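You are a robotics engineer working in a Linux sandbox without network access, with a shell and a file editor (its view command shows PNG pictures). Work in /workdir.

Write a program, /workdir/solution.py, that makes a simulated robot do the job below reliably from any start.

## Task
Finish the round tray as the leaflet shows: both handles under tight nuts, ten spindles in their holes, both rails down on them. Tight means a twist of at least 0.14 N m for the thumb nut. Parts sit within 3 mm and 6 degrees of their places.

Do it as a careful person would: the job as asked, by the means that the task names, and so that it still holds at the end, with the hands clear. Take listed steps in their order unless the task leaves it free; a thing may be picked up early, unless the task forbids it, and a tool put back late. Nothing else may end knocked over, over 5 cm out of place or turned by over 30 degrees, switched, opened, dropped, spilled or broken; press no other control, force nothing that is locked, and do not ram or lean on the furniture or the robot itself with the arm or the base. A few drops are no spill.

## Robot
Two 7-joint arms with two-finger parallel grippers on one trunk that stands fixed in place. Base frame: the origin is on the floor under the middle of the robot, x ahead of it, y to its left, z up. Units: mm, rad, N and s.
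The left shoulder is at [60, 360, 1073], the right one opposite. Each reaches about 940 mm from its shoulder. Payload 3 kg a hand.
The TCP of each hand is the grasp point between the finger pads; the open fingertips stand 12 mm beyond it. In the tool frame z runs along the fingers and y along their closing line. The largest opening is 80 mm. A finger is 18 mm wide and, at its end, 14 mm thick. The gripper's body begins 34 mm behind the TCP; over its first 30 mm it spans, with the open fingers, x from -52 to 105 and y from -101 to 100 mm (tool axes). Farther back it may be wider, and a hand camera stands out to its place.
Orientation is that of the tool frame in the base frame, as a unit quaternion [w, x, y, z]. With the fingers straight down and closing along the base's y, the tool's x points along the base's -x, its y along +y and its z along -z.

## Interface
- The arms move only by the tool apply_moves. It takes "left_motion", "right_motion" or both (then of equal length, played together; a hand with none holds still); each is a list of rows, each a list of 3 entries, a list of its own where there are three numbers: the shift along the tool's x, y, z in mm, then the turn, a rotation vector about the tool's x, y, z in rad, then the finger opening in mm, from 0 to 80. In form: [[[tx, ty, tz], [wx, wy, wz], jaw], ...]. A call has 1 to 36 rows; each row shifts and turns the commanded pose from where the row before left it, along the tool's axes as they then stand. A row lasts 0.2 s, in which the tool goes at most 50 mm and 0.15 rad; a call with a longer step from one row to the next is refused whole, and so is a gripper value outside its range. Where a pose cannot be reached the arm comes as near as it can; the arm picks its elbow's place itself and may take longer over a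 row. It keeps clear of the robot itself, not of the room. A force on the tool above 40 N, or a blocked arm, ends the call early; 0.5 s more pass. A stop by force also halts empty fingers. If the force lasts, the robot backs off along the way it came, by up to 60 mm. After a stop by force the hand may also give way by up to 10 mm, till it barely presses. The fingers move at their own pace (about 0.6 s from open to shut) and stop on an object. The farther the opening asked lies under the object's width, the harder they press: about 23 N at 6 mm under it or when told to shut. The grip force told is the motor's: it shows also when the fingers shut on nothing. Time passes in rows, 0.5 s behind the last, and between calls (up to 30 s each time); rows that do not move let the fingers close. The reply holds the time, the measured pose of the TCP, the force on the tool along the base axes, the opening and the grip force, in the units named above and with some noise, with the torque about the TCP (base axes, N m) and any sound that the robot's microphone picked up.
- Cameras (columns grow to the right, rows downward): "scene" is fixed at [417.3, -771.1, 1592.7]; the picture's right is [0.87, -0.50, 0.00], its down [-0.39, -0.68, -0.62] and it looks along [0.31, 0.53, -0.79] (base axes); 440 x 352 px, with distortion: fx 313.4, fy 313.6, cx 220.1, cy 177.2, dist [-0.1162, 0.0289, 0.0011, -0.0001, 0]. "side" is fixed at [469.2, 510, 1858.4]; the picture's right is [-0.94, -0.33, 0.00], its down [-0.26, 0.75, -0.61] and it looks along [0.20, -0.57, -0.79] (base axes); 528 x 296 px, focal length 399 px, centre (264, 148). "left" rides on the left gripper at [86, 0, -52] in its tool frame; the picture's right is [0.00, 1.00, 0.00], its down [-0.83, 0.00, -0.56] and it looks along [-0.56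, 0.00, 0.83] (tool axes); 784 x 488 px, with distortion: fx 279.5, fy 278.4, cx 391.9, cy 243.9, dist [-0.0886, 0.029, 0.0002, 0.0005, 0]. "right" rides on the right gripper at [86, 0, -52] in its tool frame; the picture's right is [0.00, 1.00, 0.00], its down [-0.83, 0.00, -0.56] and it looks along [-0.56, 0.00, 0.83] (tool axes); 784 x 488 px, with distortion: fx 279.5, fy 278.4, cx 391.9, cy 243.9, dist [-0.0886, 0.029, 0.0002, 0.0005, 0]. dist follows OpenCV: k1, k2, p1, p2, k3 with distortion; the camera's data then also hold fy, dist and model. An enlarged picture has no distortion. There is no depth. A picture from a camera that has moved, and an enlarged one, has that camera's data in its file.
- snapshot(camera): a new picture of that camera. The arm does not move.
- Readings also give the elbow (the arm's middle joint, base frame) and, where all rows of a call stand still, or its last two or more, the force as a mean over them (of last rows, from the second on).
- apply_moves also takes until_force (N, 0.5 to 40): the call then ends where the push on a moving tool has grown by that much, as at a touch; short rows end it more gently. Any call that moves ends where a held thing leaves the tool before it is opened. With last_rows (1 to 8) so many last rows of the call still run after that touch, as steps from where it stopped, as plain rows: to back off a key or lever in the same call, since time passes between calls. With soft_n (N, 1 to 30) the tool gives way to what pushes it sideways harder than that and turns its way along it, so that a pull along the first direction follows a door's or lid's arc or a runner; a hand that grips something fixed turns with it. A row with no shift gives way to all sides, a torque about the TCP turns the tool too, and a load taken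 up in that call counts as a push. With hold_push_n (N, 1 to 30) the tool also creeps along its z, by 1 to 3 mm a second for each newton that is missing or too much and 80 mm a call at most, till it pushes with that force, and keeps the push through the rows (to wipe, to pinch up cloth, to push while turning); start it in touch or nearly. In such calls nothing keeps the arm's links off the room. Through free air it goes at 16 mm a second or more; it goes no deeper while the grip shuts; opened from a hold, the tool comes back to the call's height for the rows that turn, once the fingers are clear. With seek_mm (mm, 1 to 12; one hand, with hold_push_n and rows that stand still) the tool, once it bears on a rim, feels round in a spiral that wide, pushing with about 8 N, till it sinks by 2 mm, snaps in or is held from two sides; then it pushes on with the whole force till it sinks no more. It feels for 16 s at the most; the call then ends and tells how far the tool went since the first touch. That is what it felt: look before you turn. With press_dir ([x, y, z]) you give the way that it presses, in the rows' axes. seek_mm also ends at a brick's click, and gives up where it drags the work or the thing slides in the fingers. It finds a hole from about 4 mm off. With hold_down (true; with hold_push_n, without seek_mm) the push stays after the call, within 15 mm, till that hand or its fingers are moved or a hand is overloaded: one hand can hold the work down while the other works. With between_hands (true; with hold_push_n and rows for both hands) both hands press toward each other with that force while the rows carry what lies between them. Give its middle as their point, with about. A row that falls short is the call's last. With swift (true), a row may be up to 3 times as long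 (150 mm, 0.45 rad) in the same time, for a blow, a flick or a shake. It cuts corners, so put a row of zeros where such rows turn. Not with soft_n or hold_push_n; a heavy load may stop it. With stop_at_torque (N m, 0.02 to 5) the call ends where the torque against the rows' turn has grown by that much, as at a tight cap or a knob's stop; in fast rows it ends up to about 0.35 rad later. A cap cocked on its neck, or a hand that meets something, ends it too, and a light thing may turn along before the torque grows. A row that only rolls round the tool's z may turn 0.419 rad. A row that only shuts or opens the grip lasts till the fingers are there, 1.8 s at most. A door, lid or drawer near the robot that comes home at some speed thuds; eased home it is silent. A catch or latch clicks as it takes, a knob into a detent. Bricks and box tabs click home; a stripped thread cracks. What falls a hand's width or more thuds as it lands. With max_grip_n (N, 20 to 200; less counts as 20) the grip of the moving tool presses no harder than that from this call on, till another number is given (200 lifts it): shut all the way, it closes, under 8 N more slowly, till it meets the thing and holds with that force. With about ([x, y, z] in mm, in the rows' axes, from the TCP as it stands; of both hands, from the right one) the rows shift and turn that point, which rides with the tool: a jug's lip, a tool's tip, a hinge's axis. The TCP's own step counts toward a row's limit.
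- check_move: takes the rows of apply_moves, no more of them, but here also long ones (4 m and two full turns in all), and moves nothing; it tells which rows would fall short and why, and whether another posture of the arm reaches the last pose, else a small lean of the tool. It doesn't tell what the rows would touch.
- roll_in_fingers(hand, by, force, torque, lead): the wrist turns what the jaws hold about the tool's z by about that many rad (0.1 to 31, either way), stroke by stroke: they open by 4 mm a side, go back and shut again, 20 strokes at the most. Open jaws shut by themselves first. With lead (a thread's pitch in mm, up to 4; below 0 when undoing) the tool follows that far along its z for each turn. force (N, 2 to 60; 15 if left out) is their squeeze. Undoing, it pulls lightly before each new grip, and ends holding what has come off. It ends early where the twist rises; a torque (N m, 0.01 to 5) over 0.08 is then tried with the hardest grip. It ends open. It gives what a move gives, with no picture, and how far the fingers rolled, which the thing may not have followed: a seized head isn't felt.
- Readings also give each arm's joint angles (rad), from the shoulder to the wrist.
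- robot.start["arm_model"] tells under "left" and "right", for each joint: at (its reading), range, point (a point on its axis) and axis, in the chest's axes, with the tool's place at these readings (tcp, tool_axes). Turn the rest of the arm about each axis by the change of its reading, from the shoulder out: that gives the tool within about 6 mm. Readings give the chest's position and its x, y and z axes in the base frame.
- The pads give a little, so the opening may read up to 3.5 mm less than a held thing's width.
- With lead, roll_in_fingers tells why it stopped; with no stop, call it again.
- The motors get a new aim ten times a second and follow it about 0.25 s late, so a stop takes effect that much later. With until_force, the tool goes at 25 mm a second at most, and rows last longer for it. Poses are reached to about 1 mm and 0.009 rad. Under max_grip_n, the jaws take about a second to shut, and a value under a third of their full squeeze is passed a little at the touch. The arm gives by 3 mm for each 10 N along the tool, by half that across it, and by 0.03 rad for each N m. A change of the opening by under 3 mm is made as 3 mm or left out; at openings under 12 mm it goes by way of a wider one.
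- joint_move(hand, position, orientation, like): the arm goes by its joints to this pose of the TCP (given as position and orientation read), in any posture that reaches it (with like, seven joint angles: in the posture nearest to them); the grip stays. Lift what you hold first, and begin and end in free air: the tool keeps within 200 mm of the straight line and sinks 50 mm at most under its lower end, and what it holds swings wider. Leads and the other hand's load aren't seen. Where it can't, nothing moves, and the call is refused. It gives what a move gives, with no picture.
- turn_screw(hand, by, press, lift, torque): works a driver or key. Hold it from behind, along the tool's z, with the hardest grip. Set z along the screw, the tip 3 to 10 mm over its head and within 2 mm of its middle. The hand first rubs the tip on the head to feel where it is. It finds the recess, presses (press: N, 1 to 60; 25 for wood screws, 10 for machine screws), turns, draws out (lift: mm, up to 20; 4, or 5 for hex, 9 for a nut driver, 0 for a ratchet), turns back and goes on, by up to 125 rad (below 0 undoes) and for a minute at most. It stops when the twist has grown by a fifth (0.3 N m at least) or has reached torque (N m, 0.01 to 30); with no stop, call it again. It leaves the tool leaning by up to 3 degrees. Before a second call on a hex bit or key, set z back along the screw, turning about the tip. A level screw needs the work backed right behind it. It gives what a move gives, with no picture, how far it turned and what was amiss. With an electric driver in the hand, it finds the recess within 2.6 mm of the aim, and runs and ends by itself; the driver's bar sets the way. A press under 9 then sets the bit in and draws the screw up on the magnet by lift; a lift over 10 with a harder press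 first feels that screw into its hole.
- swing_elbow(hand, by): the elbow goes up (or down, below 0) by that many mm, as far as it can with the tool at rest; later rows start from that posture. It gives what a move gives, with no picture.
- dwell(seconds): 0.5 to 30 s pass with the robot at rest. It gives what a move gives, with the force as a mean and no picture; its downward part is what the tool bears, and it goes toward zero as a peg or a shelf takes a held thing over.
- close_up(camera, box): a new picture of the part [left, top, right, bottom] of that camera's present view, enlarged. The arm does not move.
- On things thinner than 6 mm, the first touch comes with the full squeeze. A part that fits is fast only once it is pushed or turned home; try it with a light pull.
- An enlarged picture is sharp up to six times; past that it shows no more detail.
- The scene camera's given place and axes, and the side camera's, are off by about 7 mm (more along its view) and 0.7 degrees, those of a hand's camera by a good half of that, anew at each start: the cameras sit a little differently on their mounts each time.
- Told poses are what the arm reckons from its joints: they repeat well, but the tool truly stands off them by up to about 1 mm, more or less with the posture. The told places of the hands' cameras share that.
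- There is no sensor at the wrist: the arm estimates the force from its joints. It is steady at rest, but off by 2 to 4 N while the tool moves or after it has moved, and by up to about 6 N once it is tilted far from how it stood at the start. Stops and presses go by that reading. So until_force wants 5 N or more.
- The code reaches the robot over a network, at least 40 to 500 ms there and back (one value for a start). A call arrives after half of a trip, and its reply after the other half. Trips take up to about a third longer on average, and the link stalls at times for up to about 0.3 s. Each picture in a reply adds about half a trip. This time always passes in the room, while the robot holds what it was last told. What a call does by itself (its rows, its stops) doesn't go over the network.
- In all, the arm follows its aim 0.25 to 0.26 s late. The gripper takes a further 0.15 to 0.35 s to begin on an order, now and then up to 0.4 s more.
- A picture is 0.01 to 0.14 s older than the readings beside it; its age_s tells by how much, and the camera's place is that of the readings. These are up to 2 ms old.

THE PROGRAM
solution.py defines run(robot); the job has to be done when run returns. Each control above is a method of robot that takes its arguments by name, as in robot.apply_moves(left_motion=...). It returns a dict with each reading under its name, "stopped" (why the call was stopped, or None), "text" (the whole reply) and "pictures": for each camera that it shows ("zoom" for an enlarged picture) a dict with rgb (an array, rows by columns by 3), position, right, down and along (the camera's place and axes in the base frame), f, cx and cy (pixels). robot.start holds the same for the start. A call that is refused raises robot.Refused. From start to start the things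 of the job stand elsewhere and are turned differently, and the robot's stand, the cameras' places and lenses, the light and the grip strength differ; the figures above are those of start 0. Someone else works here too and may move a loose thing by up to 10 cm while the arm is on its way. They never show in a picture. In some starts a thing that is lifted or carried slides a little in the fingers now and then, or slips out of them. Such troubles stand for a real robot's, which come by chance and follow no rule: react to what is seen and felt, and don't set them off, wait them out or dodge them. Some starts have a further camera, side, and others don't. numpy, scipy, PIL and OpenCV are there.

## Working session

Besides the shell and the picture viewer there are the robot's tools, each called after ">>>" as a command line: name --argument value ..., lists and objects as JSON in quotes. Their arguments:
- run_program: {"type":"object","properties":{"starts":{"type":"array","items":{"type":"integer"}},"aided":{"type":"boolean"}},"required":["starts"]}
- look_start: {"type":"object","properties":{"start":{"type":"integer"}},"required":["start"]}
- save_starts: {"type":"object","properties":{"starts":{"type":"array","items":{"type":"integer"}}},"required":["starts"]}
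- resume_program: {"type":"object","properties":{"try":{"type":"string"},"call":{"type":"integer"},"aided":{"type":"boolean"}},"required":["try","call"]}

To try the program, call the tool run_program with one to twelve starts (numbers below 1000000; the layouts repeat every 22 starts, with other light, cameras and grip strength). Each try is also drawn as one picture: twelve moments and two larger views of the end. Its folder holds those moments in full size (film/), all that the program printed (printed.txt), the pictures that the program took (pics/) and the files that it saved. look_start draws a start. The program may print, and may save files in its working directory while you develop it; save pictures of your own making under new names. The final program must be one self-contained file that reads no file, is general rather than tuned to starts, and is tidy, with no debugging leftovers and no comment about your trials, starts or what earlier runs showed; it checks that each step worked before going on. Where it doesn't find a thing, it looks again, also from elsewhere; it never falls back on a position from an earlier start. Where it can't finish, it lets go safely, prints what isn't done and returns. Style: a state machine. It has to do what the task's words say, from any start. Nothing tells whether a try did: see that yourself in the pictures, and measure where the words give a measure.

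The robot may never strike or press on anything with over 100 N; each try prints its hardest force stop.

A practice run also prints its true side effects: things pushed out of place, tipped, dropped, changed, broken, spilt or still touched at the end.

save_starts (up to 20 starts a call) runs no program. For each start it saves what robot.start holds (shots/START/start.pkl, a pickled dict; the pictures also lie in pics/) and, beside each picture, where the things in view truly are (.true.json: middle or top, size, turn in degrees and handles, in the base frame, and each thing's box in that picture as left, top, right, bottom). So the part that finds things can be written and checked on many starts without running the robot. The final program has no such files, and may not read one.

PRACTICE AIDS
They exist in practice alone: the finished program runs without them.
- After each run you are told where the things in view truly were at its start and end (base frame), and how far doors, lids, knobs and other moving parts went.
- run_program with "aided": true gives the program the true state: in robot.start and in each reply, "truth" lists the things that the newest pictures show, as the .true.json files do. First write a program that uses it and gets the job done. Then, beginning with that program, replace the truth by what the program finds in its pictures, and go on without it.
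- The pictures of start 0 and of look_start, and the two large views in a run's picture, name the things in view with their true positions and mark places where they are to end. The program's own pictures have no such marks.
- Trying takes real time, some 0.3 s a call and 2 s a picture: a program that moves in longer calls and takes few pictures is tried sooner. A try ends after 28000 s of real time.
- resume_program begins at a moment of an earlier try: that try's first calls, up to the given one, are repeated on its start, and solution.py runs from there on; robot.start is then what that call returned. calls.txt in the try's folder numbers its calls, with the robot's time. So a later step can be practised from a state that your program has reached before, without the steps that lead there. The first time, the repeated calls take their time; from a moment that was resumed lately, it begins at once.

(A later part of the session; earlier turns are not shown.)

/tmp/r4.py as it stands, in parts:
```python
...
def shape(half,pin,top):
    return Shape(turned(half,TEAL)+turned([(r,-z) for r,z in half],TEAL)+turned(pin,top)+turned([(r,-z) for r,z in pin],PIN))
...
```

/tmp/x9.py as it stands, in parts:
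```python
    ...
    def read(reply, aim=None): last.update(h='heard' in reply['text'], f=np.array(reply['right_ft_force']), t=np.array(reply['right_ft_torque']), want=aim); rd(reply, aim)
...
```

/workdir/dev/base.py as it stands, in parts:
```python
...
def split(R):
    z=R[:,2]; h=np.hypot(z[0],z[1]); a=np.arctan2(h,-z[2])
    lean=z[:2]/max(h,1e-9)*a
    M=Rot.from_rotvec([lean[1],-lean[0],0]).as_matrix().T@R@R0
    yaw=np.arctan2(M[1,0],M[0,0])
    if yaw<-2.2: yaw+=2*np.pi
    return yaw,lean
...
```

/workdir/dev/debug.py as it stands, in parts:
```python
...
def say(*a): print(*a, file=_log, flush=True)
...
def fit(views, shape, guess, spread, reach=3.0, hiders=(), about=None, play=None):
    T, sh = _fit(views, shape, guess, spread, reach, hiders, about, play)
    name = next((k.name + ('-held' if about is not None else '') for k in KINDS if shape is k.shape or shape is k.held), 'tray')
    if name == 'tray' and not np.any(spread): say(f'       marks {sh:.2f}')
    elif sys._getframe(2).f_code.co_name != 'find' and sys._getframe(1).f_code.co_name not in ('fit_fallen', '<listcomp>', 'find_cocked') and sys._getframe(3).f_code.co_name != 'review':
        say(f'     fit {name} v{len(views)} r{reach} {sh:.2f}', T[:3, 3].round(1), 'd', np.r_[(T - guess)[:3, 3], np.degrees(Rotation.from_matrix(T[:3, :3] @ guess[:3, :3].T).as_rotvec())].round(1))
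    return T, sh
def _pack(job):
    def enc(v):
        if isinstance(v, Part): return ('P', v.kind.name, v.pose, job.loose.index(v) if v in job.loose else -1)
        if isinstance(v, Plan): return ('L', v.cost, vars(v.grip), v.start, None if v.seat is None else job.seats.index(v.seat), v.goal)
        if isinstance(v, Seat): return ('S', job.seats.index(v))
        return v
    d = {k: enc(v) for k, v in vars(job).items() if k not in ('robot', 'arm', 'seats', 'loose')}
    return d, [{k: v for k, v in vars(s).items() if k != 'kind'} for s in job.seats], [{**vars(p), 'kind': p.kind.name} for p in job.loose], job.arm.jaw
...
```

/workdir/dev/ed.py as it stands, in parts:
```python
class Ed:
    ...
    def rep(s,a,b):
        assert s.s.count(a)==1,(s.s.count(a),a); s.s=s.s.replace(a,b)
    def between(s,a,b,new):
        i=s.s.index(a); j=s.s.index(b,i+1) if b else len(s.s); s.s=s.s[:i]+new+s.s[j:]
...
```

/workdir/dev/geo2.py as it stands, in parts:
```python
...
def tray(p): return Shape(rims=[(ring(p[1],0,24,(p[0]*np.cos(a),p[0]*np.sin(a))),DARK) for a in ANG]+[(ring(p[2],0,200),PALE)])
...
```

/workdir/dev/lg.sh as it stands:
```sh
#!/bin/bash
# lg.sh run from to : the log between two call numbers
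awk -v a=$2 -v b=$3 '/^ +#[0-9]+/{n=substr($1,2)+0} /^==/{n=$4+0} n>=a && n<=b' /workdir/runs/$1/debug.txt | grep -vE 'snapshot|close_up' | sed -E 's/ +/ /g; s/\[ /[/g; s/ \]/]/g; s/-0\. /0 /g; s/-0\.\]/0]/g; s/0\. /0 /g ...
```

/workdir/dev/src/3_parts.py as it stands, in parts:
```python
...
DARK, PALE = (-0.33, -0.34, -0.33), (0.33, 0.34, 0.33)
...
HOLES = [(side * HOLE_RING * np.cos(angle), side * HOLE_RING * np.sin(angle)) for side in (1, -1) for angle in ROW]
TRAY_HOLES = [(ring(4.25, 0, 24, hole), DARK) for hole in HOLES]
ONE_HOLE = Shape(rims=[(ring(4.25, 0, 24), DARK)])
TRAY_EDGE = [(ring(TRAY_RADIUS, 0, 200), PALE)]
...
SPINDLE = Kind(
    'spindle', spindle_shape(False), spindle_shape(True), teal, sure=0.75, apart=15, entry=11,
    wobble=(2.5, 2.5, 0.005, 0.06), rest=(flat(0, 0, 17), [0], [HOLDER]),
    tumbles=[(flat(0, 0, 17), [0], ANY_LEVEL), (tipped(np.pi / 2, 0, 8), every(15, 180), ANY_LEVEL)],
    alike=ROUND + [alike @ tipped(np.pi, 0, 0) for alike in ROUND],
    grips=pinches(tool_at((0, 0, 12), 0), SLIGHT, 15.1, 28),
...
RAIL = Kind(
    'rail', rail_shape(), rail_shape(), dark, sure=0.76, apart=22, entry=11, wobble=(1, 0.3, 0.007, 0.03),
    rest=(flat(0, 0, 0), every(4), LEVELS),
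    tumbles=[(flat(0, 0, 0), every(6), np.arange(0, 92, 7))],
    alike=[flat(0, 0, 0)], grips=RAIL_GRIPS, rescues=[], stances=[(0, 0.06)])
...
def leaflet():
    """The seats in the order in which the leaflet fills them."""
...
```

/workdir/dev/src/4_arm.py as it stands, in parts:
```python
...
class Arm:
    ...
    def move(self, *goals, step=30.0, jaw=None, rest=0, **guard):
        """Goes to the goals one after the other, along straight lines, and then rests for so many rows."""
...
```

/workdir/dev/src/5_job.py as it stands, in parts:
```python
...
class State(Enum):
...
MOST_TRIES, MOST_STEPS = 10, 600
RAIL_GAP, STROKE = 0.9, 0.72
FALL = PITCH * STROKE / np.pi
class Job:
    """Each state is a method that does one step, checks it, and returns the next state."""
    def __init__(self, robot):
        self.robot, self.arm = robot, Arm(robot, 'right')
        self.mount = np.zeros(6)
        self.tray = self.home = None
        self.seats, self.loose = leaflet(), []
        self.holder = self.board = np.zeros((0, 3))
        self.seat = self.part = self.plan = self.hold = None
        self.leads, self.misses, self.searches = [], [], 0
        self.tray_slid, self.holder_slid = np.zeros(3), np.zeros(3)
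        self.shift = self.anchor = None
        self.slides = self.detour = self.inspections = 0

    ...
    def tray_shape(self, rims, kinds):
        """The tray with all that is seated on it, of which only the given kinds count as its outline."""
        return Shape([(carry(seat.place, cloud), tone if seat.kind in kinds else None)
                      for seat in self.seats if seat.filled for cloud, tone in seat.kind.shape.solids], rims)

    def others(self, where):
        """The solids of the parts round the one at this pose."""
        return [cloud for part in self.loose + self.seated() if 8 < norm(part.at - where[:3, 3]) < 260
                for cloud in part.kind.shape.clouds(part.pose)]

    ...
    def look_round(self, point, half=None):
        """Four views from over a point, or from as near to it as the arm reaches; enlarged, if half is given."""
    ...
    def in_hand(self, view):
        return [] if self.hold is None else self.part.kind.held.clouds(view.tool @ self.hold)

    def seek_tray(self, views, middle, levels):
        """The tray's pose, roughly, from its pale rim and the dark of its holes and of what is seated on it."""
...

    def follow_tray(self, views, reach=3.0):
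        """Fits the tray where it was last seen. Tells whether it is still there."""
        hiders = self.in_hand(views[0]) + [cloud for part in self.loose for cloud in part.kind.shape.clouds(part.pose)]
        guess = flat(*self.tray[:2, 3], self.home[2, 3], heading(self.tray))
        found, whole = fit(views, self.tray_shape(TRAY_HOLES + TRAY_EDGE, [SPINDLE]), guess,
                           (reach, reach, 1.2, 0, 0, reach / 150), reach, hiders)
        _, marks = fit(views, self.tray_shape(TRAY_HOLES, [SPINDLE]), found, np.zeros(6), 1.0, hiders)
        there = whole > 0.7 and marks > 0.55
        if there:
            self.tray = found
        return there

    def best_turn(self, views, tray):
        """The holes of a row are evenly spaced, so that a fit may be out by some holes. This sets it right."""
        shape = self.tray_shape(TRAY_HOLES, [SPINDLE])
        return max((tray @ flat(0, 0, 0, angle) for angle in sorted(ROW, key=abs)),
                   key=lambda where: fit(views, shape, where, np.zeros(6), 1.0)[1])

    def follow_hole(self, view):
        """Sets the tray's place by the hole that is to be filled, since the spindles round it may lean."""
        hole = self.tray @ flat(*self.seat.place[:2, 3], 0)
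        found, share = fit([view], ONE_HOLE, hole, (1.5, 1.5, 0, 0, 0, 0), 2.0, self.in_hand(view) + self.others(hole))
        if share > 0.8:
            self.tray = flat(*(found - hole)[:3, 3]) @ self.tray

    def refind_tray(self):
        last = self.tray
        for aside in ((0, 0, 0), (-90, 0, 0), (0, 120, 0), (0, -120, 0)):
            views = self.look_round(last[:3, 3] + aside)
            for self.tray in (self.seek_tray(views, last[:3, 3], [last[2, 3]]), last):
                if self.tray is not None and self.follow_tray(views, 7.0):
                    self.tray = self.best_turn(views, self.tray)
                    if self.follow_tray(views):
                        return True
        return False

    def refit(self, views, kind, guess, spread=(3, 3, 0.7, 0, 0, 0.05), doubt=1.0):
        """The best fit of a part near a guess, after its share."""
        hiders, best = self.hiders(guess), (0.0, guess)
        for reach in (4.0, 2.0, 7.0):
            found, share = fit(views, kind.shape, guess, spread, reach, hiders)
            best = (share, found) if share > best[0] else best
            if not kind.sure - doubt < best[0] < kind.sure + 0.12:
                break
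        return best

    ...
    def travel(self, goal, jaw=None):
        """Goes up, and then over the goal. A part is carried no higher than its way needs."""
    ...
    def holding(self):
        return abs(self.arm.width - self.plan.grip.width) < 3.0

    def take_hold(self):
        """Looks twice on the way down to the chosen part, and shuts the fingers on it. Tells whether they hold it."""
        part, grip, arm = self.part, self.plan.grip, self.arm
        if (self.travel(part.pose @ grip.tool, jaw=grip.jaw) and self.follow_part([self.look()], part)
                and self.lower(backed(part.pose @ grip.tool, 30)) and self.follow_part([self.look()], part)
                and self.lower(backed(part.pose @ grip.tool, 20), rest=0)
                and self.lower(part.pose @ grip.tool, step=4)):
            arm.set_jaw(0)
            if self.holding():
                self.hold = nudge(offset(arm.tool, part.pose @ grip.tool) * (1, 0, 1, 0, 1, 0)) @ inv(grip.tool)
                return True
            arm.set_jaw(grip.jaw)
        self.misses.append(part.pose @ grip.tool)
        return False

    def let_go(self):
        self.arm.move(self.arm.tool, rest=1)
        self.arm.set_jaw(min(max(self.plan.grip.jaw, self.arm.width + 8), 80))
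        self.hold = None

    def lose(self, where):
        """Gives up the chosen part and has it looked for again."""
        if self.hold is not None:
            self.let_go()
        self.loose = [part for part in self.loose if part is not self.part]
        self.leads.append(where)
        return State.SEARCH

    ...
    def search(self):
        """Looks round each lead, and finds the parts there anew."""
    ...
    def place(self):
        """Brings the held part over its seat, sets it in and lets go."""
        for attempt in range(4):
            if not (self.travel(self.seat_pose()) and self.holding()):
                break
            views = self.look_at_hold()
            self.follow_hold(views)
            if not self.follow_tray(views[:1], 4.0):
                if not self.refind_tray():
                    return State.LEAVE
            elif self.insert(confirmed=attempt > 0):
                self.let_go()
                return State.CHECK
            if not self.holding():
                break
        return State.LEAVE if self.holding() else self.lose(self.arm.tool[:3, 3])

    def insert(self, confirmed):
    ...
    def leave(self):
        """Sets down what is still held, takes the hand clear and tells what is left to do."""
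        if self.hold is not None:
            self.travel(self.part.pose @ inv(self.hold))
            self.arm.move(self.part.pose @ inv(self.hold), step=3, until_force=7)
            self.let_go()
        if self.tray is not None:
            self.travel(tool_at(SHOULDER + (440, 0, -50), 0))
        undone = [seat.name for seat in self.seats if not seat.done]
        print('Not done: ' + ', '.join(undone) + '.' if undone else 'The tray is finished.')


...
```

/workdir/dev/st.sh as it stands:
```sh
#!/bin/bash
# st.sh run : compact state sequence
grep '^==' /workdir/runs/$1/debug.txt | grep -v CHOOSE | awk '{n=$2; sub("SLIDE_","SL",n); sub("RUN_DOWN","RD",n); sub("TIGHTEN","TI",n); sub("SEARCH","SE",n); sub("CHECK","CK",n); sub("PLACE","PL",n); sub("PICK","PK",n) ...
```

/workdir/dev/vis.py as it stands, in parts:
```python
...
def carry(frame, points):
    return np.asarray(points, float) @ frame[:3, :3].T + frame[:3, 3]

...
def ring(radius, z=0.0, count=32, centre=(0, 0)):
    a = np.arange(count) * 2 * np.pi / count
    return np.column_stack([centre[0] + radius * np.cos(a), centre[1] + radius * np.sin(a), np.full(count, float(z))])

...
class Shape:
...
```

View /tmp/a.png

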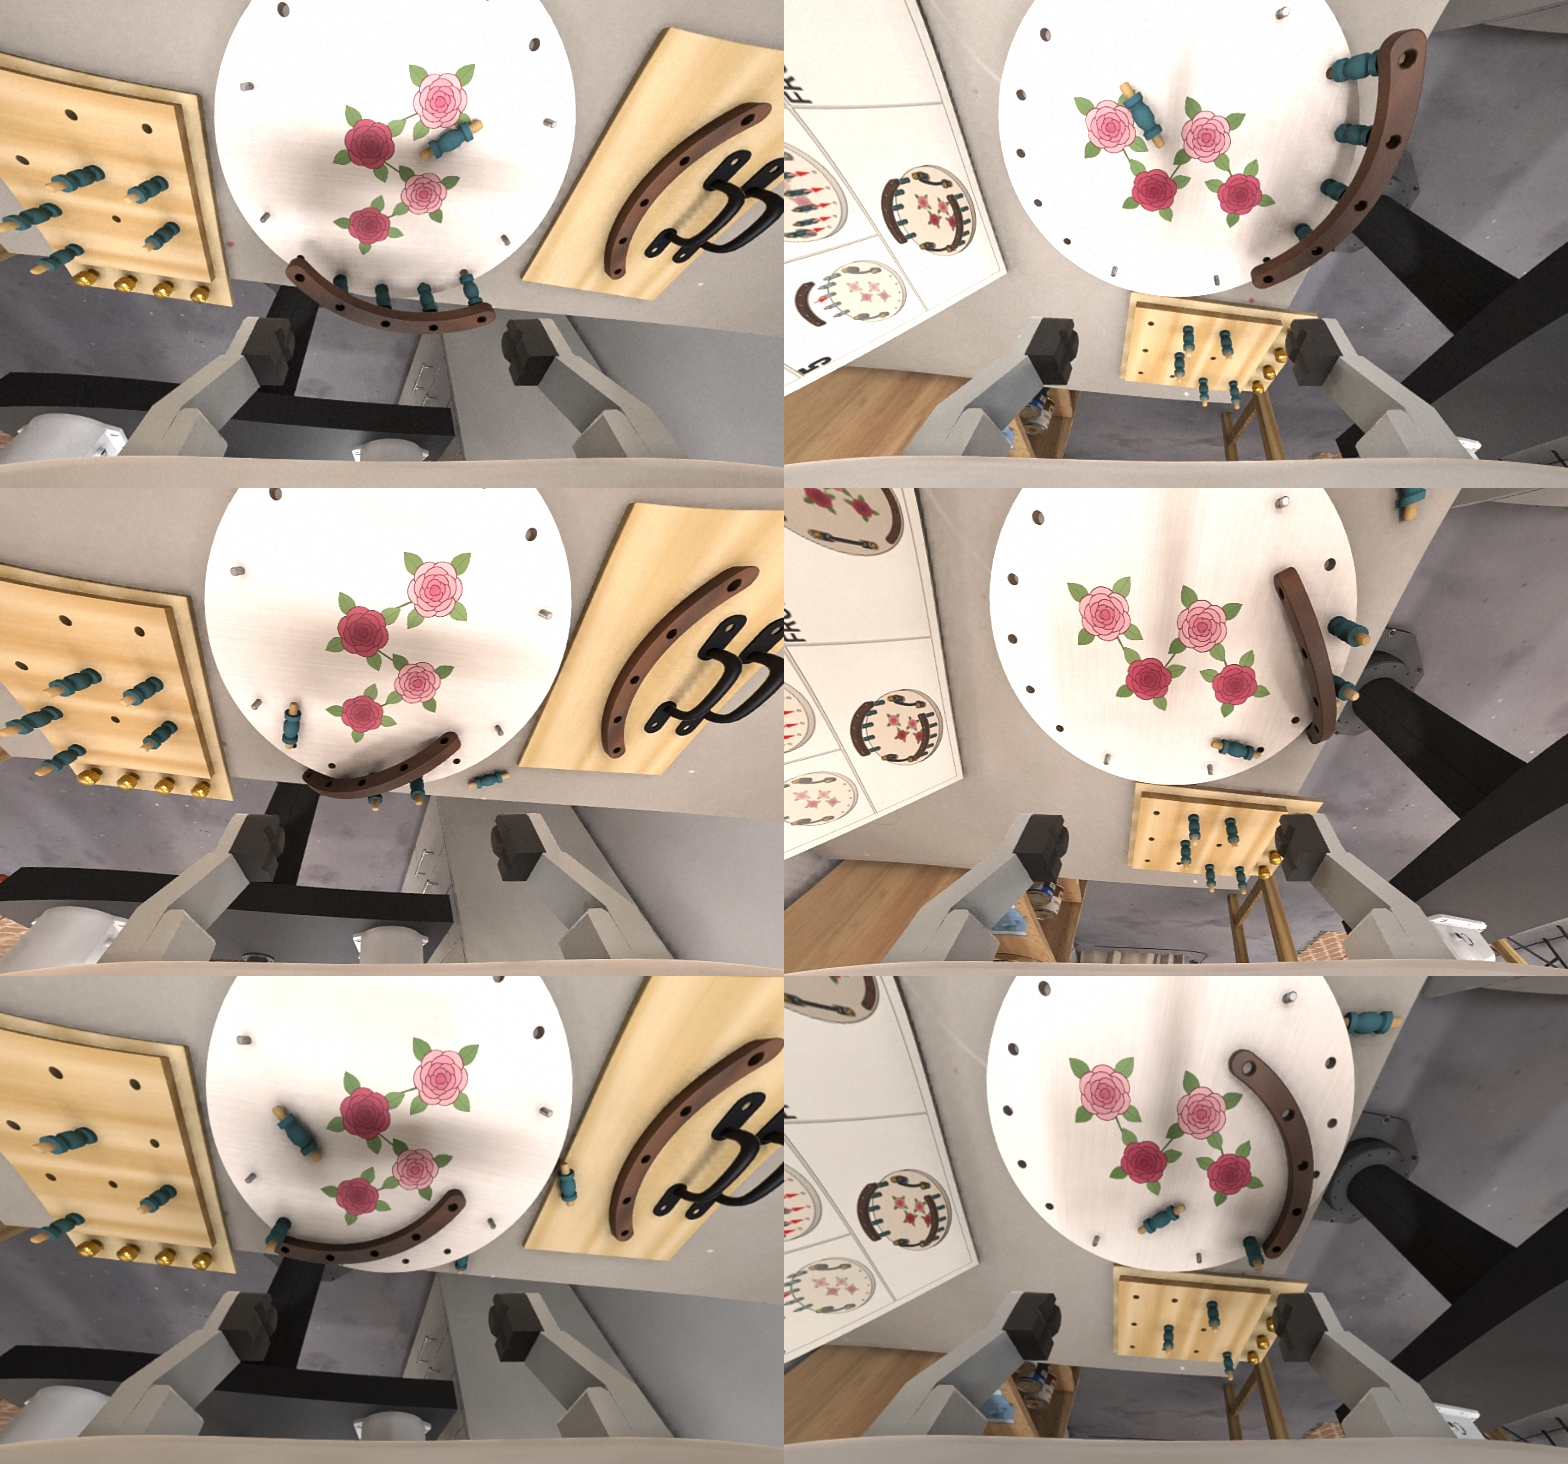

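```bash
cd /workdir/dev; cp -r src src_045; grep -n "tray_shape\|TRAY_HOLES\|seats\[6:12\]\|seats\[12:\]\|seats\[11\]" src/*.py off.py debug.py; cat off.py; cat build.py
```

```text
src/3_parts.py:10:TRAY_HOLES = [(ring(4.25, 0, 24, hole), DARK) for hole in HOLES]
src/5_job.py:78:    def tray_shape(self, rims, kinds):
src/5_job.py:139:        marks = [(*hole, 0) for hole in HOLES] + [cloud.mean(0) for cloud, _ in self.tray_shape([], ()).solids]
src/5_job.py:149:        found, whole = fit(views, self.tray_shape(TRAY_HOLES + TRAY_EDGE, [SPINDLE]), guess,
src/5_job.py:151:        _, marks = fit(views, self.tray_shape(TRAY_HOLES, [SPINDLE]), found, np.zeros(6), 1.0, hiders)
src/5_job.py:159:        shape = self.tray_shape(TRAY_HOLES, [SPINDLE])
src/5_job.py:234:        for row in (self.seats[6:12], self.seats[12:]):
src/5_job.py:410:            found, share = fit(views, Shape(rims=TRAY_HOLES + TRAY_EDGE), found, (6, 6, 6, 0, 0, 0.04), reach,
src/5_job.py:498:                for row in (self.seats[6:12], self.seats[12:]):
src/5_job.py:664:        if seat in self.seats[12:] and not self.seats[11].done:
import pickle,time,glob,sys
for f in ('1_geometry','2_vision','3_parts'): exec(open(f'/workdir/dev/src/{f}.py').read())
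np.set_printoptions(precision=2,suppress=True,linewidth=220)
def load(s):
    log,tr=pickle.load(open(f'/workdir/runs/022_start{s}/views.pkl','rb'))
    return [View(l[1],np.zeros(6),l[3]) for l in log],tr
def six(T): o=offset(np.eye(4),T); return np.r_[o[:3],np.degrees(o[3:])]
def draw(view,items,up=1):
    img=cv2.resize(view.rgb[:,:,::-1].astype(np.uint8),None,fx=up,fy=up,interpolation=cv2.INTER_CUBIC)
    for shape,where in items:
        p,n,t=outline(view,shape,where)
        for u,v in (view.project(carry(where,p))+.5)*up-.5: cv2.circle(img,(int(u*16),int(v*16)),14,(0,255,0),-1,cv2.LINE_AA,4)
    return img
for f in ('4_arm','5_job'): exec(open(f'/workdir/dev/src/{f}.py').read())
import json,re,os
_d=open('/workdir/dev/debug.py').read(); exec(_d[_d.index('def _pack'):_d.index('_ff = Job')])
def run_pics(run):
    """call number -> picture file"""
    calls=[int(l.split()[0]) for l in open(f'/workdir/runs/{run}/calls.txt') if re.search('snapshot|close_up',l)]
    files=sorted((f for f in glob.glob(f'/workdir/runs/{run}/pics/*.png') if not os.path.basename(f).startswith('000')),key=lambda f:int(os.path.basename(f).split('_')[0]))
    return dict(zip(calls[len(calls)-len(files):],files))
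def width_at(run,call):
    w=80
    for l in open(f'/workdir/runs/{run}/debug.txt'):
        m=re.match(r'\s+#(\d+) .* w ([\d.]+)',l)
        if m and int(m[1])<call: w=float(m[2])
    return w
def job_at(run,call):
    st=pickle.load(open(f'/workdir/runs/{run}/states.pkl','rb')); k=max(c for c in st if c<=call)
    class Rb: start=pickle.load(open('/workdir/shots/1/start.pkl','rb'))
    J=Job(Rb); _unpack(J,st[k][1]); return J
def view_at(run,call,J):
    f=run_pics(run)[call]; p=json.load(open(f[:-4]+'.json')); p['rgb']=cv2.imread(f)[:,:,::-1]
    return View(p,J.mount,width_at(run,call))
"""python3 dev/build.py final | dev [run_folder call] [extra.py]"""
import sys,glob,pickle
src=''.join(open(f).read() for f in sorted(glob.glob('/workdir/dev/src/*.py')))
if sys.argv[1]=='dev':
    src+=open('/workdir/dev/debug.py').read(); a=sys.argv[2:]
    if a and not a[0].endswith('.py'):
        st=pickle.load(open(f'/workdir/runs/{a[0]}/states.pkl','rb'))[int(a[1])]; src+='RESUME = %r\n'%pickle.dumps(st); a=a[2:]; print('resume in',st[0])
    if a: src+=open(a[0]).read()
open('/workdir/solution.py','w').write(src); compile(src,'solution.py','exec')
```

```bash
cd /workdir; cat > /tmp/gaps.py <<'E'
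import re,glob,sys,numpy as np
out=[]
for f in sorted(glob.glob('/workdir/runs/04[2-9]_*/debug.txt')+glob.glob('/workdir/runs/0[5-9]*/debug.txt')):
    L=open(f).read().split('\n')
    for i,l in enumerate(L):
        if l.startswith('== PLACE') and 'rail' in l:
            j=i+1; held=None; tray=None; mv=[]
            while j<len(L) and not L[j].startswith('==') and not L[j].startswith('FIRST'):
                m=re.search(r'fit rail-held v\d r[\d.]+ ([\d.]+) \[([^\]]*)\]',L[j])
                if m: held=float(m[2].split()[2])
                m=re.search(r'fit tray v\d r2.0 ([\d.]+) \[([^\]]*)\]',L[j])
                if m: tray=float(m[2].split()[2])
                m=re.search(r'#\d+ t\d+ apply n(\d+) \[([^\]]*)\].* f \[([^\]]*)\] w ([\d.]+)',L[j])
                if m: mv.append((float(m[2].split()[2]),float(m[3].split()[2]),float(m[4])))
                j+=1
            if held and tray:
                k=next((k for k,m in enumerate(mv) if m[2]>30),None)
                if k: out.append((held-tray-34, mv[k-3][0]-mv[k-2][0], mv[k][1]-mv[k-1][1]))
o=np.array(out); np.set_printoptions(precision=1,suppress=True,linewidth=200); print(len(o)); print(o.T)
E
python3 /tmp/gaps.py
```

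```text
34
[[-13.7   1.3   0.7   1.    0.6   0.7   1.1   0.9   1.1   0.9   0.4   0.6   0.9   0.8   1.    1.    1.    0.8   0.5   1.1   1.1   0.4   1.    0.3   1.7   0.9   0.4   0.8   1.8   1.4   0.7   0.8
    0.7   0.4]
 [  1.1   0.3   0.9   1.2   1.1   1.1   1.1   1.1   0.2   1.    1.    0.9   1.1   0.3   1.2   0.7   1.3   0.9   1.6   1.1   0.9   1.    1.4   1.2   0.    1.4   1.9   1.1  -0.1   0.9   1.    0.9
    1.1   2.6]
 [  0.4   0.4   0.3   0.    0.1   0.4   0.4   0.3   0.4   0.3   0.4  -1.    0.6   0.2   0.2   0.4   0.3   0.4   0.4   0.4   0.4   0.4   0.4   0.5   0.3   0.4   0.3   0.4   0.4   0.3   0.5   0.4
    0.3   0.4]]
```

```bash
cd /workdir/dev; cat > /tmp/e1.py <<'E'
exec(open('/workdir/dev/ed.py').read())
with Ed('src/3_parts.py') as e:
    e.rep("TRAY_HOLES = [(ring(4.25, 0, 24, hole), DARK) for hole in HOLES]\nONE_HOLE = Shape(rims=[(ring(4.25, 0, 24), DARK)])\n",
          "HOLE = ring(4.25, 0, 24)\n")
with Ed('src/5_job.py') as e:
    e.rep("RAIL_GAP, STROKE = 0.9, 0.72", "RAIL_GAP, STROKE = 1.0, 0.72")
    e.rep("        self.seats, self.loose = leaflet(), []\n",
          "        self.seats, self.loose = leaflet(), []\n        self.rows = self.seats[6:12], self.seats[12:]\n")
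    e.between("    def tray_shape(self", "    def others(self", '''    def tray_shape(self, rows, edge=()):
        """The tray with all that is seated on it. Its outline is that of the rows' holes and spindles, and the edge."""
        marks = [seat for row in rows for seat in row[:-1]]
        return Shape([(carry(seat.place, cloud), tone if seat in marks else None)
                      for seat in self.seats if seat.filled for cloud, tone in seat.kind.shape.solids],
                     [(HOLE + (*seat.place[:2, 3], 0), DARK) for seat in marks] + list(edge))

''')
    e.rep("self.tray_shape([], ()).solids", "self.tray_shape(()).solids")
    e.rep("    def follow_tray(self, views, reach=3.0):\n", "    def follow_tray(self, views, reach=3.0, rows=None):\n")
    e.rep('''        found, whole = fit(views, self.tray_shape(TRAY_HOLES + TRAY_EDGE, [SPINDLE]), guess,
''', '''        found, whole = fit(views, self.tray_shape(rows or self.rows, TRAY_EDGE), guess,
''')
    e.rep("fit(views, self.tray_shape(TRAY_HOLES, [SPINDLE]), found, np.zeros(6), 1.0, hiders)", "fit(views, self.tray_shape(rows or self.rows), found, np.zeros(6), 1.0, hiders)")
    e.rep("shape = self.tray_shape(TRAY_HOLES, [SPINDLE])", "shape = self.tray_shape(self.rows)")
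    e.rep('''        found, share = fit([view], ONE_HOLE, hole, (1.5, 1.5, 0, 0, 0, 0), 2.0, self.in_hand(view) + self.others(hole))
''','''        found, share = fit([view], Shape(rims=[(HOLE, DARK)]), hole, (1.5, 1.5, 0, 0, 0, 0), 2.0,
                           self.in_hand(view) + self.others(hole))
''')
    e.between("    def refind_tray(self):", "    def refit(self", '''    def refind_tray(self):
        """Seeks the tray round its last place. One row has to do where the other has been upset."""
        last = self.tray
        for aside in ((0, 0, 0), (-90, 0, 0), (0, 120, 0), (0, -120, 0)):
            views = self.look_round(last[:3, 3] + aside)
            guesses = self.seek_tray(views, last[:3, 3], [last[2, 3]]), last
            for rows, self.tray in product((self.rows, self.rows[:1], self.rows[1:]), guesses):
                if self.tray is not None and self.follow_tray(views, 7.0, rows):
                    self.tray = self.best_turn(views, self.tray)
                    if self.follow_tray(views, 3.0, rows):
                        return True
        return False

''')
    e.rep("        for row in (self.seats[6:12], self.seats[12:]):\n            for seat in row[:-1]:", "        for row in self.rows:\n            for seat in row[:-1]:")
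    e.rep("                for row in (self.seats[6:12], self.seats[12:]):\n", "                for row in self.rows:\n")
    e.rep("fit(views, Shape(rims=TRAY_HOLES + TRAY_EDGE), found,", "fit(views, self.tray_shape(self.rows, TRAY_EDGE), found,")
    e.rep("if seat in self.seats[12:] and not self.seats[11].done:", "if seat in self.rows[1] and not self.rows[0][-1].done:")
    e.rep('''    def lose(self, where):
        """Gives up the chosen part and has it looked for again."""
        if self.hold is not None:
            self.let_go()
        self.loose = [part for part in self.loose if part is not self.part]
        self.leads.append(where)
''', '''    def put_back(self):
        """Sets the held part down where it was taken."""
        goal = self.part.pose @ inv(self.hold)
        self.travel(goal)
        self.arm.move(goal, step=3, until_force=7)
        self.let_go()

    def lose(self, where):
        """Gives up the chosen part and has it looked for again. A rail may also have upset its spindles."""
        if self.hold is not None:
            self.let_go()
        self.loose = [part for part in self.loose if part is not self.part]
        if self.part.kind is RAIL and norm((where - self.tray[:3, 3])[:2]) > 50:
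            self.leads.append(self.tray[:3, 3])
        self.leads.append(where)
''')
    e.rep('''        return State.LEAVE if self.holding() else self.lose(self.arm.tool[:3, 3])
''', '''        if self.holding():
            self.put_back()
        return self.lose(self.arm.tool[:3, 3])
''')
    e.rep('''            self.travel(self.part.pose @ inv(self.hold))
            self.arm.move(self.part.pose @ inv(self.hold), step=3, until_force=7)
            self.let_go()
''', '''            self.put_back()
''')
E
python3 /tmp/e1.py; cat ed.py; sed -i "s/if k not in ('robot', 'arm', 'seats', 'loose')/if k not in ('robot', 'arm', 'seats', 'loose', 'rows')/" debug.py; cd ..; python3 dev/build.py final; python3 dev/lint.py
cat > /tmp/x10.py <<'E'
_review = Job.review
def review(self, views):
    _review(self, views)
    for s in self.seats[:12]: s.done = True
    say('REVIEW', [int(s.filled) for s in self.seats[12:]])
Job.review = review
_missing = Job.missing
def missing(self, kind):
    return _missing(self, kind) if kind in (SPINDLE, RAIL) or self.seat is None else 0
Job.missing = missing
def HOOK(job, state):
    if state is State.INSPECT and all(s.done for s in job.seats) or job.searches > 2: return None
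    return state
E
python3 dev/build.py dev 045_start36 276 /tmp/x10.py
```

```text
class Ed:
    def __init__(s,name): s.p='/workdir/dev/'+name; s.s=open(s.p).read()
    def rep(s,a,b):
        assert s.s.count(a)==1,(s.s.count(a),a); s.s=s.s.replace(a,b)
    def between(s,a,b,new):
        i=s.s.index(a); j=s.s.index(b,i+1) if b else len(s.s); s.s=s.s[:i]+new+s.s[j:]
    def __enter__(s): return s
    def __exit__(s,t,*a):
        if t is None: open(s.p,'w').write(s.s)
unused {'run'}
unknown attrs set()
attrs never read {'tighten', 'find_tray', 'park_left', 'slide_tray', 'set_down', '__post_init__', 'pick', 'lift', 'search', 'choose', 'slide_holder', 'both_ends', 'calibrate', 'inspect', 'placed', 'check', 'run_down', '__init__'}
long lines []
resume in CHECK
```

>>> resume_program --try "045_start36" --call 276

```text
start 36: the program ran to its end; ended at 1142 s after 378 calls; force stops 0; side effects: none; picture: runs/046_start36/film.png
truly, at the start (base frame, mm): rose tray board middle [754.0, -260.0, 747.0], turned -87.0 degrees; spindle middle [872.0, 106.0, 758.0], turned -91.0 degrees; spindle middle [871.0, 41.0, 758.0], turned -91.0 degrees; spindle middle [869.0, -24.0, 758.0], turned -91.0 degrees; spindle middle [817.0, 107.0, 758.0], turned -91.0 degrees; spindle middle [816.0, 42.0, 758.0], turned -91.0 degrees; spindle middle [814.0, -23.0, 758.0], turned -91.0 degrees; spindle middle [762.0, 108.0, 758.0], turned -91.0 degrees; spindle middle [761.0, 43.0, 758.0], turned -91.0 degrees; spindle middle [760.0, -22.0, 758.0], turned -91.0 degrees; spindle middle [707.0, 109.0, 758.0], turned -91.0 degrees; curved rail middle [758.0, -501.0, 736.0], turned -3.0 degrees; bow handle middle [753.0, -609.0, 748.0], turned -93.0 degrees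; curved rail middle [756.0, -553.0, 736.0], turned -3.0 degrees; bow handle middle [751.0, -653.0, 748.0], turned -93.0 degrees; thumb nut middle [654.0, 120.0, 739.0], turned -1.0 degrees
truly, at the end (base frame, mm): rose tray board middle [753.0, -259.0, 747.0], turned -88.0 degrees; spindle middle [617.0, -215.0, 777.0], turned -163.0 degrees; spindle middle [610.0, -265.0, 777.0], turned 140.0 degrees; spindle middle [621.0, -313.0, 777.0], turned 160.0 degrees; spindle middle [640.0, -171.0, 777.0], turned 92.0 degrees; spindle middle [703.0, 43.0, 758.0], turned -92.0 degrees; spindle middle [701.0, -21.0, 758.0], turned -92.0 degrees; spindle middle [648.0, -355.0, 777.0], turned -121.0 degrees; spindle middle [867.0, -347.0, 777.0], turned -117.0 degrees; spindle middle [646.0, -19.0, 758.0], turned -92.0 degrees; spindle middle [596.0, 112.0, 758.0], turned -92.0 degrees; curved rail middle [629.0, -264.0, 801.0], turned 93.0 degrees; bow handle middle [753.0, -609.0, 748.0], turned -93.0 degrees; curved rail middle [756.0, -553.0, 736.0], turned -3.0 degrees; bow handle middle [751.0, -653.0, 748.0], turned -93.0 degrees; thumb nut middle [545.0, 125.0, 739.0], turned -3.0 degrees
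```

```bash
cd /workdir; dev/st.sh 046_start36; grep -E "REVIEW|plan |loose" runs/046_start36/debug.txt | cut -c1-220; cat runs/046_start36/printed.txt; python3 dev/build.py dev 045_start47 240 /tmp/x10.py
```

```text
CK276 SE296 PK360 SE362 PK390 SET_DOWN398 SE404 PK493 PL502 CK524 PK527 PL536 CK550 PK553 PL562 CK576 PK579 PL588 CK602 PK605 PL614 CK628 PK631 PL640 CK651 
REVIEW [0, 0, 0, 0, 0, 0]
   loose s(700,-22,758) s(645,-20,758) s(703,43,758) s(595,112,759) s(650,110,758) h(753,-608,730) h(751,-653,730) r(757,-534,730) s(788,-299,769 t90) s(639,-361,783 t24) s(617,-317,782 t11) s(611,-268,781)
   plan spindle cost 0.8 w15 [ 616. -318.  794.] y2.15 [0.13 0.14] -> near spindle 1 [ 639. -172.  790.] y1.88 [-0.  0.]
   loose s(700,-22,758) s(645,-20,758) s(703,43,758) s(595,112,759) s(650,110,758) h(753,-608,730) h(751,-653,730) r(757,-534,730) s(788,-300,769 t90) r(611,-271,803)
   plan rail cost 2.5 w20 [ 612. -271.  818.] y1.44 [-0.07 -0.02] -> stage t0 [ 755. -484.  746.] y0.00 [0. 0.]
REVIEW [0, 0, 1, 0, 0, 0]
   loose s(700,-22,758) s(645,-20,758) s(703,43,758) s(595,112,759) s(650,110,758) h(753,-608,729) h(751,-653,729) r(756,-534,729) s(788,-300,769 t90) r(754,-483,729) s(640,-362,783 t23) s(621,-220,783 t15) s(618,-317,78
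   plan spindle cost 0.9 w15 [ 616. -319.  793.] y2.66 [0.14 0.15] -> near spindle 1 [ 639. -171.  789.] y1.88 [-0.  0.]
   plan spindle cost 1.1 w15 [ 624. -222.  795.] y0.83 [-0.2   0.18] -> near spindle 2 [ 617. -215.  790.] y1.87 [-0. -0.]
   plan spindle cost 1.6 w15 [ 637. -365.  794.] y2.29 [0.3  0.26] -> near spindle 4 [ 621. -313.  789.] y1.61 [-0. -0.]
   plan spindle cost 7.7 w15 [ 780. -290.  778.] y2.26 [ 0.54 -0.65] -> far spindle 1 [ 862. -354.  789.] y1.09 [0.33 0.64]
   plan spindle cost 0.0 w15 [650. 110. 770.] y2.09 [-0.  0.] -> near spindle 5 [ 648. -355.  790.] y1.61 [-0.  0.]
   plan rail cost 0.2 w20 [ 754. -483.  745.] y0.00 [-0.  0.] -> near rail [ 611. -264.  810.] y1.61 [-0.  0.]
resume in CHECK
```

>>> resume_program --try "045_start47" --call 240

```text
start 47: the program ran to its end; ended at 1778 s after 623 calls; force stops 0; side effects: none; picture: runs/047_start47/film.png
truly, at the start (base frame, mm): rose tray board middle [772.0, -266.0, 747.0], turned -93.0 degrees; spindle middle [870.0, 100.0, 758.0], turned -90.0 degrees; spindle middle [870.0, 35.0, 758.0], turned -90.0 degrees; spindle middle [870.0, -30.0, 758.0], turned -90.0 degrees; spindle middle [815.0, 100.0, 758.0], turned -90.0 degrees; spindle middle [815.0, 35.0, 758.0], turned -90.0 degrees; spindle middle [815.0, -30.0, 758.0], turned -90.0 degrees; spindle middle [760.0, 100.0, 758.0], turned -90.0 degrees; spindle middle [760.0, 35.0, 758.0], turned -90.0 degrees; spindle middle [760.0, -30.0, 758.0], turned -90.0 degrees; spindle middle [705.0, 100.0, 758.0], turned -90.0 degrees; curved rail middle [773.0, -496.0, 736.0], turned 2.0 degrees; bow handle middle [777.0, -603.0, 748.0], turned -88.0 degrees; curved rail middle [775.0, -548.0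, 736.0], turned 2.0 degrees; bow handle middle [778.0, -648.0, 748.0], turned -88.0 degrees; thumb nut middle [652.0, 110.0, 739.0], turned 0.0 degrees
truly, at the end (base frame, mm): rose tray board middle [767.0, -269.0, 747.0], turned -90.0 degrees; spindle middle [592.0, -213.0, 728.0], turned -48.0 degrees; spindle middle [622.0, -271.0, 778.0], turned 164.0 degrees; spindle middle [768.0, -275.0, 768.0], turned 90.0 degrees; spindle middle [632.0, -318.0, 777.0], turned 135.0 degrees; spindle middle [709.0, 36.0, 758.0], turned -92.0 degrees; spindle middle [707.0, -29.0, 758.0], turned -92.0 degrees; spindle middle [656.0, 102.0, 758.0], turned -92.0 degrees; spindle middle [688.0, -180.0, 768.0], turned 81.0 degrees; spindle middle [652.0, -27.0, 758.0], turned -92.0 degrees; spindle middle [601.0, 104.0, 758.0], turned -92.0 degrees; curved rail middle [635.0, -262.0, 768.0], turned 125.0 degrees; bow handle middle [777.0, -603.0, 748.0], turned -88.0 degrees; curved rail middle [775.0, -548.0, 736.0], turned 2.0 degrees; bow handle middle [778.0, -648.0, 748.0], turned -88.0 degrees; thumb nut middle [551.0, 117.0, 739.0], turned -3.0 degrees
Not done: near spindle 1, near spindle 2, near spindle 3, near spindle 5, near rail.
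```

```bash
cd /workdir; dev/st.sh 047_start47; grep -E "REVIEW|plan |loose|zoom" runs/047_start47/debug.txt | sed -E 's/s\([0-9]+,-?[0-9]+,75[89]\) //g; s/h\([^)]*\) //g' | cut -c1-200 | head -70
```

```text
CK240 SE260 PK312 SET_DOWN320 SE327 PK360 SE367 PK424 SE431 PK488 SE495 PK552 SE559 PK604 SE610 PK655 SE661 PK694 SE701 PK758 SE765 PK822 SE829 LEAVE862 
REVIEW [0, 0, 0, 1, 0, 0]
     fallen spindle zoom 0.76 [ 688.1 -180.   768.3] tilt 90
     fallen spindle zoom 0.69 [ 603.2 -426.7  728.9] tilt 89
   loose r(774,-529,729) s(688,-180,768 t90) s(603,-427,729 t89)
   plan spindle cost 16.1 w15 [ 601. -423.  736.] y2.05 [-0.01  0.02] -> stage t92 [ 763. -269.  776.] y3.14 [ 0. -0.]
REVIEW [0, 0, 0, 1, 0, 0]
     fallen spindle zoom 0.79 [ 767.5 -275.2  768.5] tilt 90
   loose r(774,-529,729) s(688,-180,768 t90) s(767,-275,768 t90)
   plan spindle cost 7.5 w15 [ 675. -178.  777.] y2.97 [ 0.92 -0.16] -> far spindle 1 [ 872. -369.  790.] y1.04 [0.32 0.55]
     fallen spindle zoom 0.85 [ 688.  -179.8  768.6] tilt 90
   loose r(774,-529,729) s(768,-275,768 t90) s(688,-180,769 t90)
   plan spindle cost 11.5 w15 [ 675. -178.  778.] y2.98 [ 0.93 -0.15] -> far spindle 1 [ 872. -369.  790.] y1.04 [0.32 0.55]
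     fallen spindle zoom 0.79 [ 688.  -179.6  768.2] tilt 90
   loose r(774,-529,729) s(768,-275,768 t90) s(688,-180,768 t90)
   plan spindle cost 15.4 w15 [ 675. -178.  777.] y2.98 [ 0.92 -0.15] -> far spindle 1 [ 872. -369.  790.] y1.04 [0.32 0.55]
     fallen spindle zoom 0.78 [ 687.9 -179.9  768.5] tilt 90
   loose r(774,-529,729) s(768,-275,768 t90) s(688,-180,768 t90)
   plan spindle cost 19.5 w15 [ 675. -178.  777.] y2.98 [ 0.93 -0.15] -> far spindle 1 [ 871. -369.  790.] y1.04 [0.32 0.55]
     fallen spindle zoom 0.86 [ 687.8 -179.9  768.3] tilt 90
   loose r(774,-529,729) s(768,-275,768 t90) s(688,-180,768 t90)
   plan spindle cost 23.5 w15 [ 675. -178.  777.] y2.98 [ 0.92 -0.15] -> far spindle 1 [ 872. -369.  790.] y1.04 [0.32 0.55]
     fallen spindle zoom 0.77 [ 687.6 -179.7  768.5] tilt 90
   loose s(709,36,757) r(774,-529,729) s(767,-275,768 t90) s(688,-180,769 t90)
   plan spindle cost 27.4 w15 [ 675. -178.  778.] y2.98 [ 0.92 -0.15] -> far spindle 1 [ 871. -369.  790.] y1.04 [0.32 0.55]
     fallen spindle zoom 0.88 [ 687.8 -179.8  768.6] tilt 90
   loose s(709,36,757) r(774,-529,729) s(768,-275,768 t90) s(688,-180,769 t90)
   plan spindle cost 31.5 w15 [ 675. -178.  778.] y2.97 [ 0.92 -0.16] -> far spindle 1 [ 872. -369.  790.] y1.04 [0.32 0.55]
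     fallen spindle zoom 0.73 [ 688.1 -179.7  768.5] tilt 90
     fallen spindle zoom 0.59 [656.3 102.4 758.5] tilt 1
   loose s(707,-28,757) s(709,36,757) r(774,-529,729) s(768,-276,768 t90) s(688,-180,769 t90)
   plan spindle cost 35.4 w15 [ 675. -178.  778.] y2.97 [ 0.91 -0.15] -> far spindle 1 [ 872. -369.  790.] y1.04 [0.32 0.55]
     fallen spindle zoom 0.76 [ 687.9 -179.7  768.6] tilt 90
   loose s(709,36,757) r(774,-529,729) s(768,-275,768 t90) s(688,-180,769 t90)
   plan spindle cost 39.4 w15 [ 675. -178.  778.] y2.98 [ 0.91 -0.15] -> far spindle 1 [ 872. -369.  790.] y1.04 [0.32 0.55]
     fallen spindle zoom 0.71 [ 687.8 -180.   768.6] tilt 89
   loose r(774,-529,729) s(768,-275,768 t90) s(688,-180,769 t89)
```

```bash
cd /workdir; dev/lg.sh 047_start47 360 367 170 | head -30;  dev/lg.sh 047_start47 424 431 170 | head -30
```

```text
 loose s(707,-28,758) s(656,102,758) s(709,36,758) s(601,104,758) s(652,-27,759) h(777,-604,729) h(778,-649,729) r(774,-529,729) s(688,-180,768 t90) s(767,-275,768 t90)
== CHOOSE call 360 t672 cpu68 near spindle 1 try1
 plan spindle cost 7.5 w15 [675. -178. 777.] y2.97 [0.92 -0.16] -> far spindle 1 [872. -369. 790] y1.04 [0.32 0.55]
== PICK call 360 t672 cpu68 far spindle 1 try0
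 #361 t682 n36 [690.8 -192.6 891.7] y2.34 [0.79 -0.13] f [0.2 -0.6 0.7] w 28.0 
 #362 t684 n9 [674.3 -177.7 870] y2.98 [0.92 -0.16] f [0.8 -0.4 0.1] w 28.0 
 fit spindle v1 r4.0 1.00 [688.2 -179.9 768.3] d [0.1 0.1 0 0 0 0.3]
 #364 t688 n15 [675.4 -177.8 807.3] y2.98 [0.92 -0.16] f [-0.1 -0.2 2.5] w 28.0 
 fit spindle v1 r4.0 0.98 [688.2 -179.6 768.3] d [0 0.3 0 0 0 0]
 #366 t690 n3 [675.2 -177.5 797.2] y2.98 [0.92 -0.16] f [0.5 0.5 1.5] w 28.0 
 #367 t691 n7 [674.7 -177.6 784.9] y2.98 [0.92 -0.16] f [-1.1 -1.1 1.3] w 28.0 STOP row 5 : the force on the tool changed by as much as was asked; the commanded pose now 
== SEARCH call 367 t691 cpu68 far spindle 1 try0
 loose s(707,-29,758) s(656,102,758) s(709,36,758) s(601,104,758) s(652,-27,758) h(777,-604,729) h(778,-649,729) r(774,-529,729) s(768,-275,768 t90) s(688,-180,769 t90)
== CHOOSE call 424 t806 cpu102 far spindle 1 try0
 plan spindle cost 11.5 w15 [675. -178. 778.] y2.98 [0.93 -0.15] -> far spindle 1 [872. -369. 790] y1.04 [0.32 0.55]
== PICK call 424 t806 cpu102 far spindle 1 try0
 #425 t815 n36 [674. -176.7 897.7] y1.70 [0.64 -0.11] f [-0.1 -0.1 -0.9] w 28.2 
 #426 t820 n19 [675.1 -177.4 869.7] y2.98 [0.92 -0.15] f [0.3 1. 0.6] w 28.2 
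 fit spindle v1 r4.0 0.97 [688. -179.8 768.5] d [-0.1 0.1 -0.1 0 0 -0.3]
 #428 t824 n15 [675.8 -177.3 807.3] y2.97 [0.93 -0.16] f [-0.8 0.8 0.8] w 28.2 
 fit spindle v1 r4.0 1.00 [688.3 -179.8 768.4] d [0.3 0 -0.1 0 0 0]
 #430 t826 n3 [675.7 -177.5 797.3] y2.97 [0.93 -0.16] f [-0.6 1.6 0.4] w 28.2 
 #431 t827 n7 [675.8 -178.8 785.1] y2.97 [0.92 -0.17] f [-0.5 -1.4 0.9] w 28.2 STOP row 6 : the force on the tool changed by as much as was asked; the commanded pose now 
== SEARCH call 431 t827 cpu103 far spindle 1 try0
```

```bash
cd /workdir; cat dev/drops.py; ls -t /tmp/x*.py | head -20; ls runs | awk -F_ '{print $1}' | uniq | tail -12 | tr '\n' ' '; diff <(sed -n '/dev only/,$p' runs/041_*/solution.py | tail -40) /dev/null | cut -c1-220 | tail -30
```

```text
exec(open('/workdir/dev/off.py').read())
NAMES={'handle':'bow handle','rail':'curved rail','spindle':'spindle','nut':'thumb nut'}
def cases(only=None):
    for r in sorted(glob.glob('/workdir/runs/040_*')):
        run=os.path.basename(r); P=run_pics(run)
        for n,f,at,c,tr in pickle.load(open(r+'/drops.pkl','rb')):
            kind=[k for k in KINDS if k.name in n][0]
            if only and kind.name not in only: continue
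            J=job_at(run,c)
            for s in J.seats: s.kind=[k for k in KINDS if k.name in s.name][0]
            calls=[k for k in P if k>c][:4]
            J.hold=None
            yield run,c,kind,J,[view_at(run,k,J) for k in calls],[t for t in tr if t['name']==NAMES[kind.name]],at
def centre(p):
    pts=np.vstack(p.kind.held.clouds(np.eye(4))); return carry(p.pose,(pts.min(0)+pts.max(0))/2)
def tilt_deg(p): return np.degrees(np.arccos(np.clip(p.pose[2,2],-1,1)))
/tmp/x10.py
/tmp/x9.py
/tmp/x8.py
/tmp/x7.py
/tmp/x6.py
/tmp/x5.py
/tmp/x4.py
/tmp/x3.py
/tmp/x2.py
/tmp/x1.py
036 037 038 039 040 041 042 043 044 045 046 047 <     arm.move = lambda *goals, **k: (calls.append(goals), True)[1]
<     self.travel(self.seat_pose()); del arm.move
<     up, path = calls[0][0], calls[-1]; f = rng.uniform(-0.6, 1.0); jaw = self.plan.grip.jaw + 10
<     if f < 0 or len(calls) < 2: mv(raised(arm.aim, max((up - arm.aim)[2, 3], 10) * (1 + min(f, 0) / 0.62)), step=18); at = arm.tool[:3, 3]; arm.set_jaw(jaw)
<     else:
<         k = max(int(f * 0.8 * len(path)), 1); mv(up, step=18); mv(*path[:k]); mv(*path[k:k + 3], jaw=jaw, rest=1); at = arm.tool[:3, 3]
<     say('DROP', self.seat.name, '%.2f' % f, at.round())
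<     return self.lose(at)
< Job.place = place
< _review = Job.review
< def review(self, views):
<     _review(self, views)
<     for s in self.seats:
<         if s.name in PH['skip']: s.done = True
< Job.review = review
< _search = Job.search
< def search(self):
<     new = _search(self)
<     if self.seat is not None: say('   unseen', truth_line(self))
<     return new
< Job.search = search
< def HOOK(job, state):
<     if state is State.CHOOSE and PH['rng'] is None:
<         rng = PH['rng'] = np.random.default_rng(int(abs(job.mount[0]) * 1e6) + 1); N = [s.name for s in job.seats]
<         PH['todo'] = [rng.choice(N[:2]), rng.choice(N[2:4]), rng.choice(N[4:6]), *rng.choice(N[6:11], 2, replace=False), *rng.choice(N[12:17], 2, replace=False)] + ([rng.choice([N[11], N[17]])] if rng.random() < 0.6 el
<     if state is State.RUN_DOWN: job.seat.done = True; return State.CHOOSE
<     if state is State.LEAVE and job.seat is not None and not job.seat.done and job.inspections == 0 and job.hold is None and len(PH['skip']) < 3:
<         say('GIVEUP', job.seat.name); job.seat.done = True; PH['skip'].add(job.seat.name); job.searches = 0; job.detour = None
<         return State.CHOOSE
<     return state
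```

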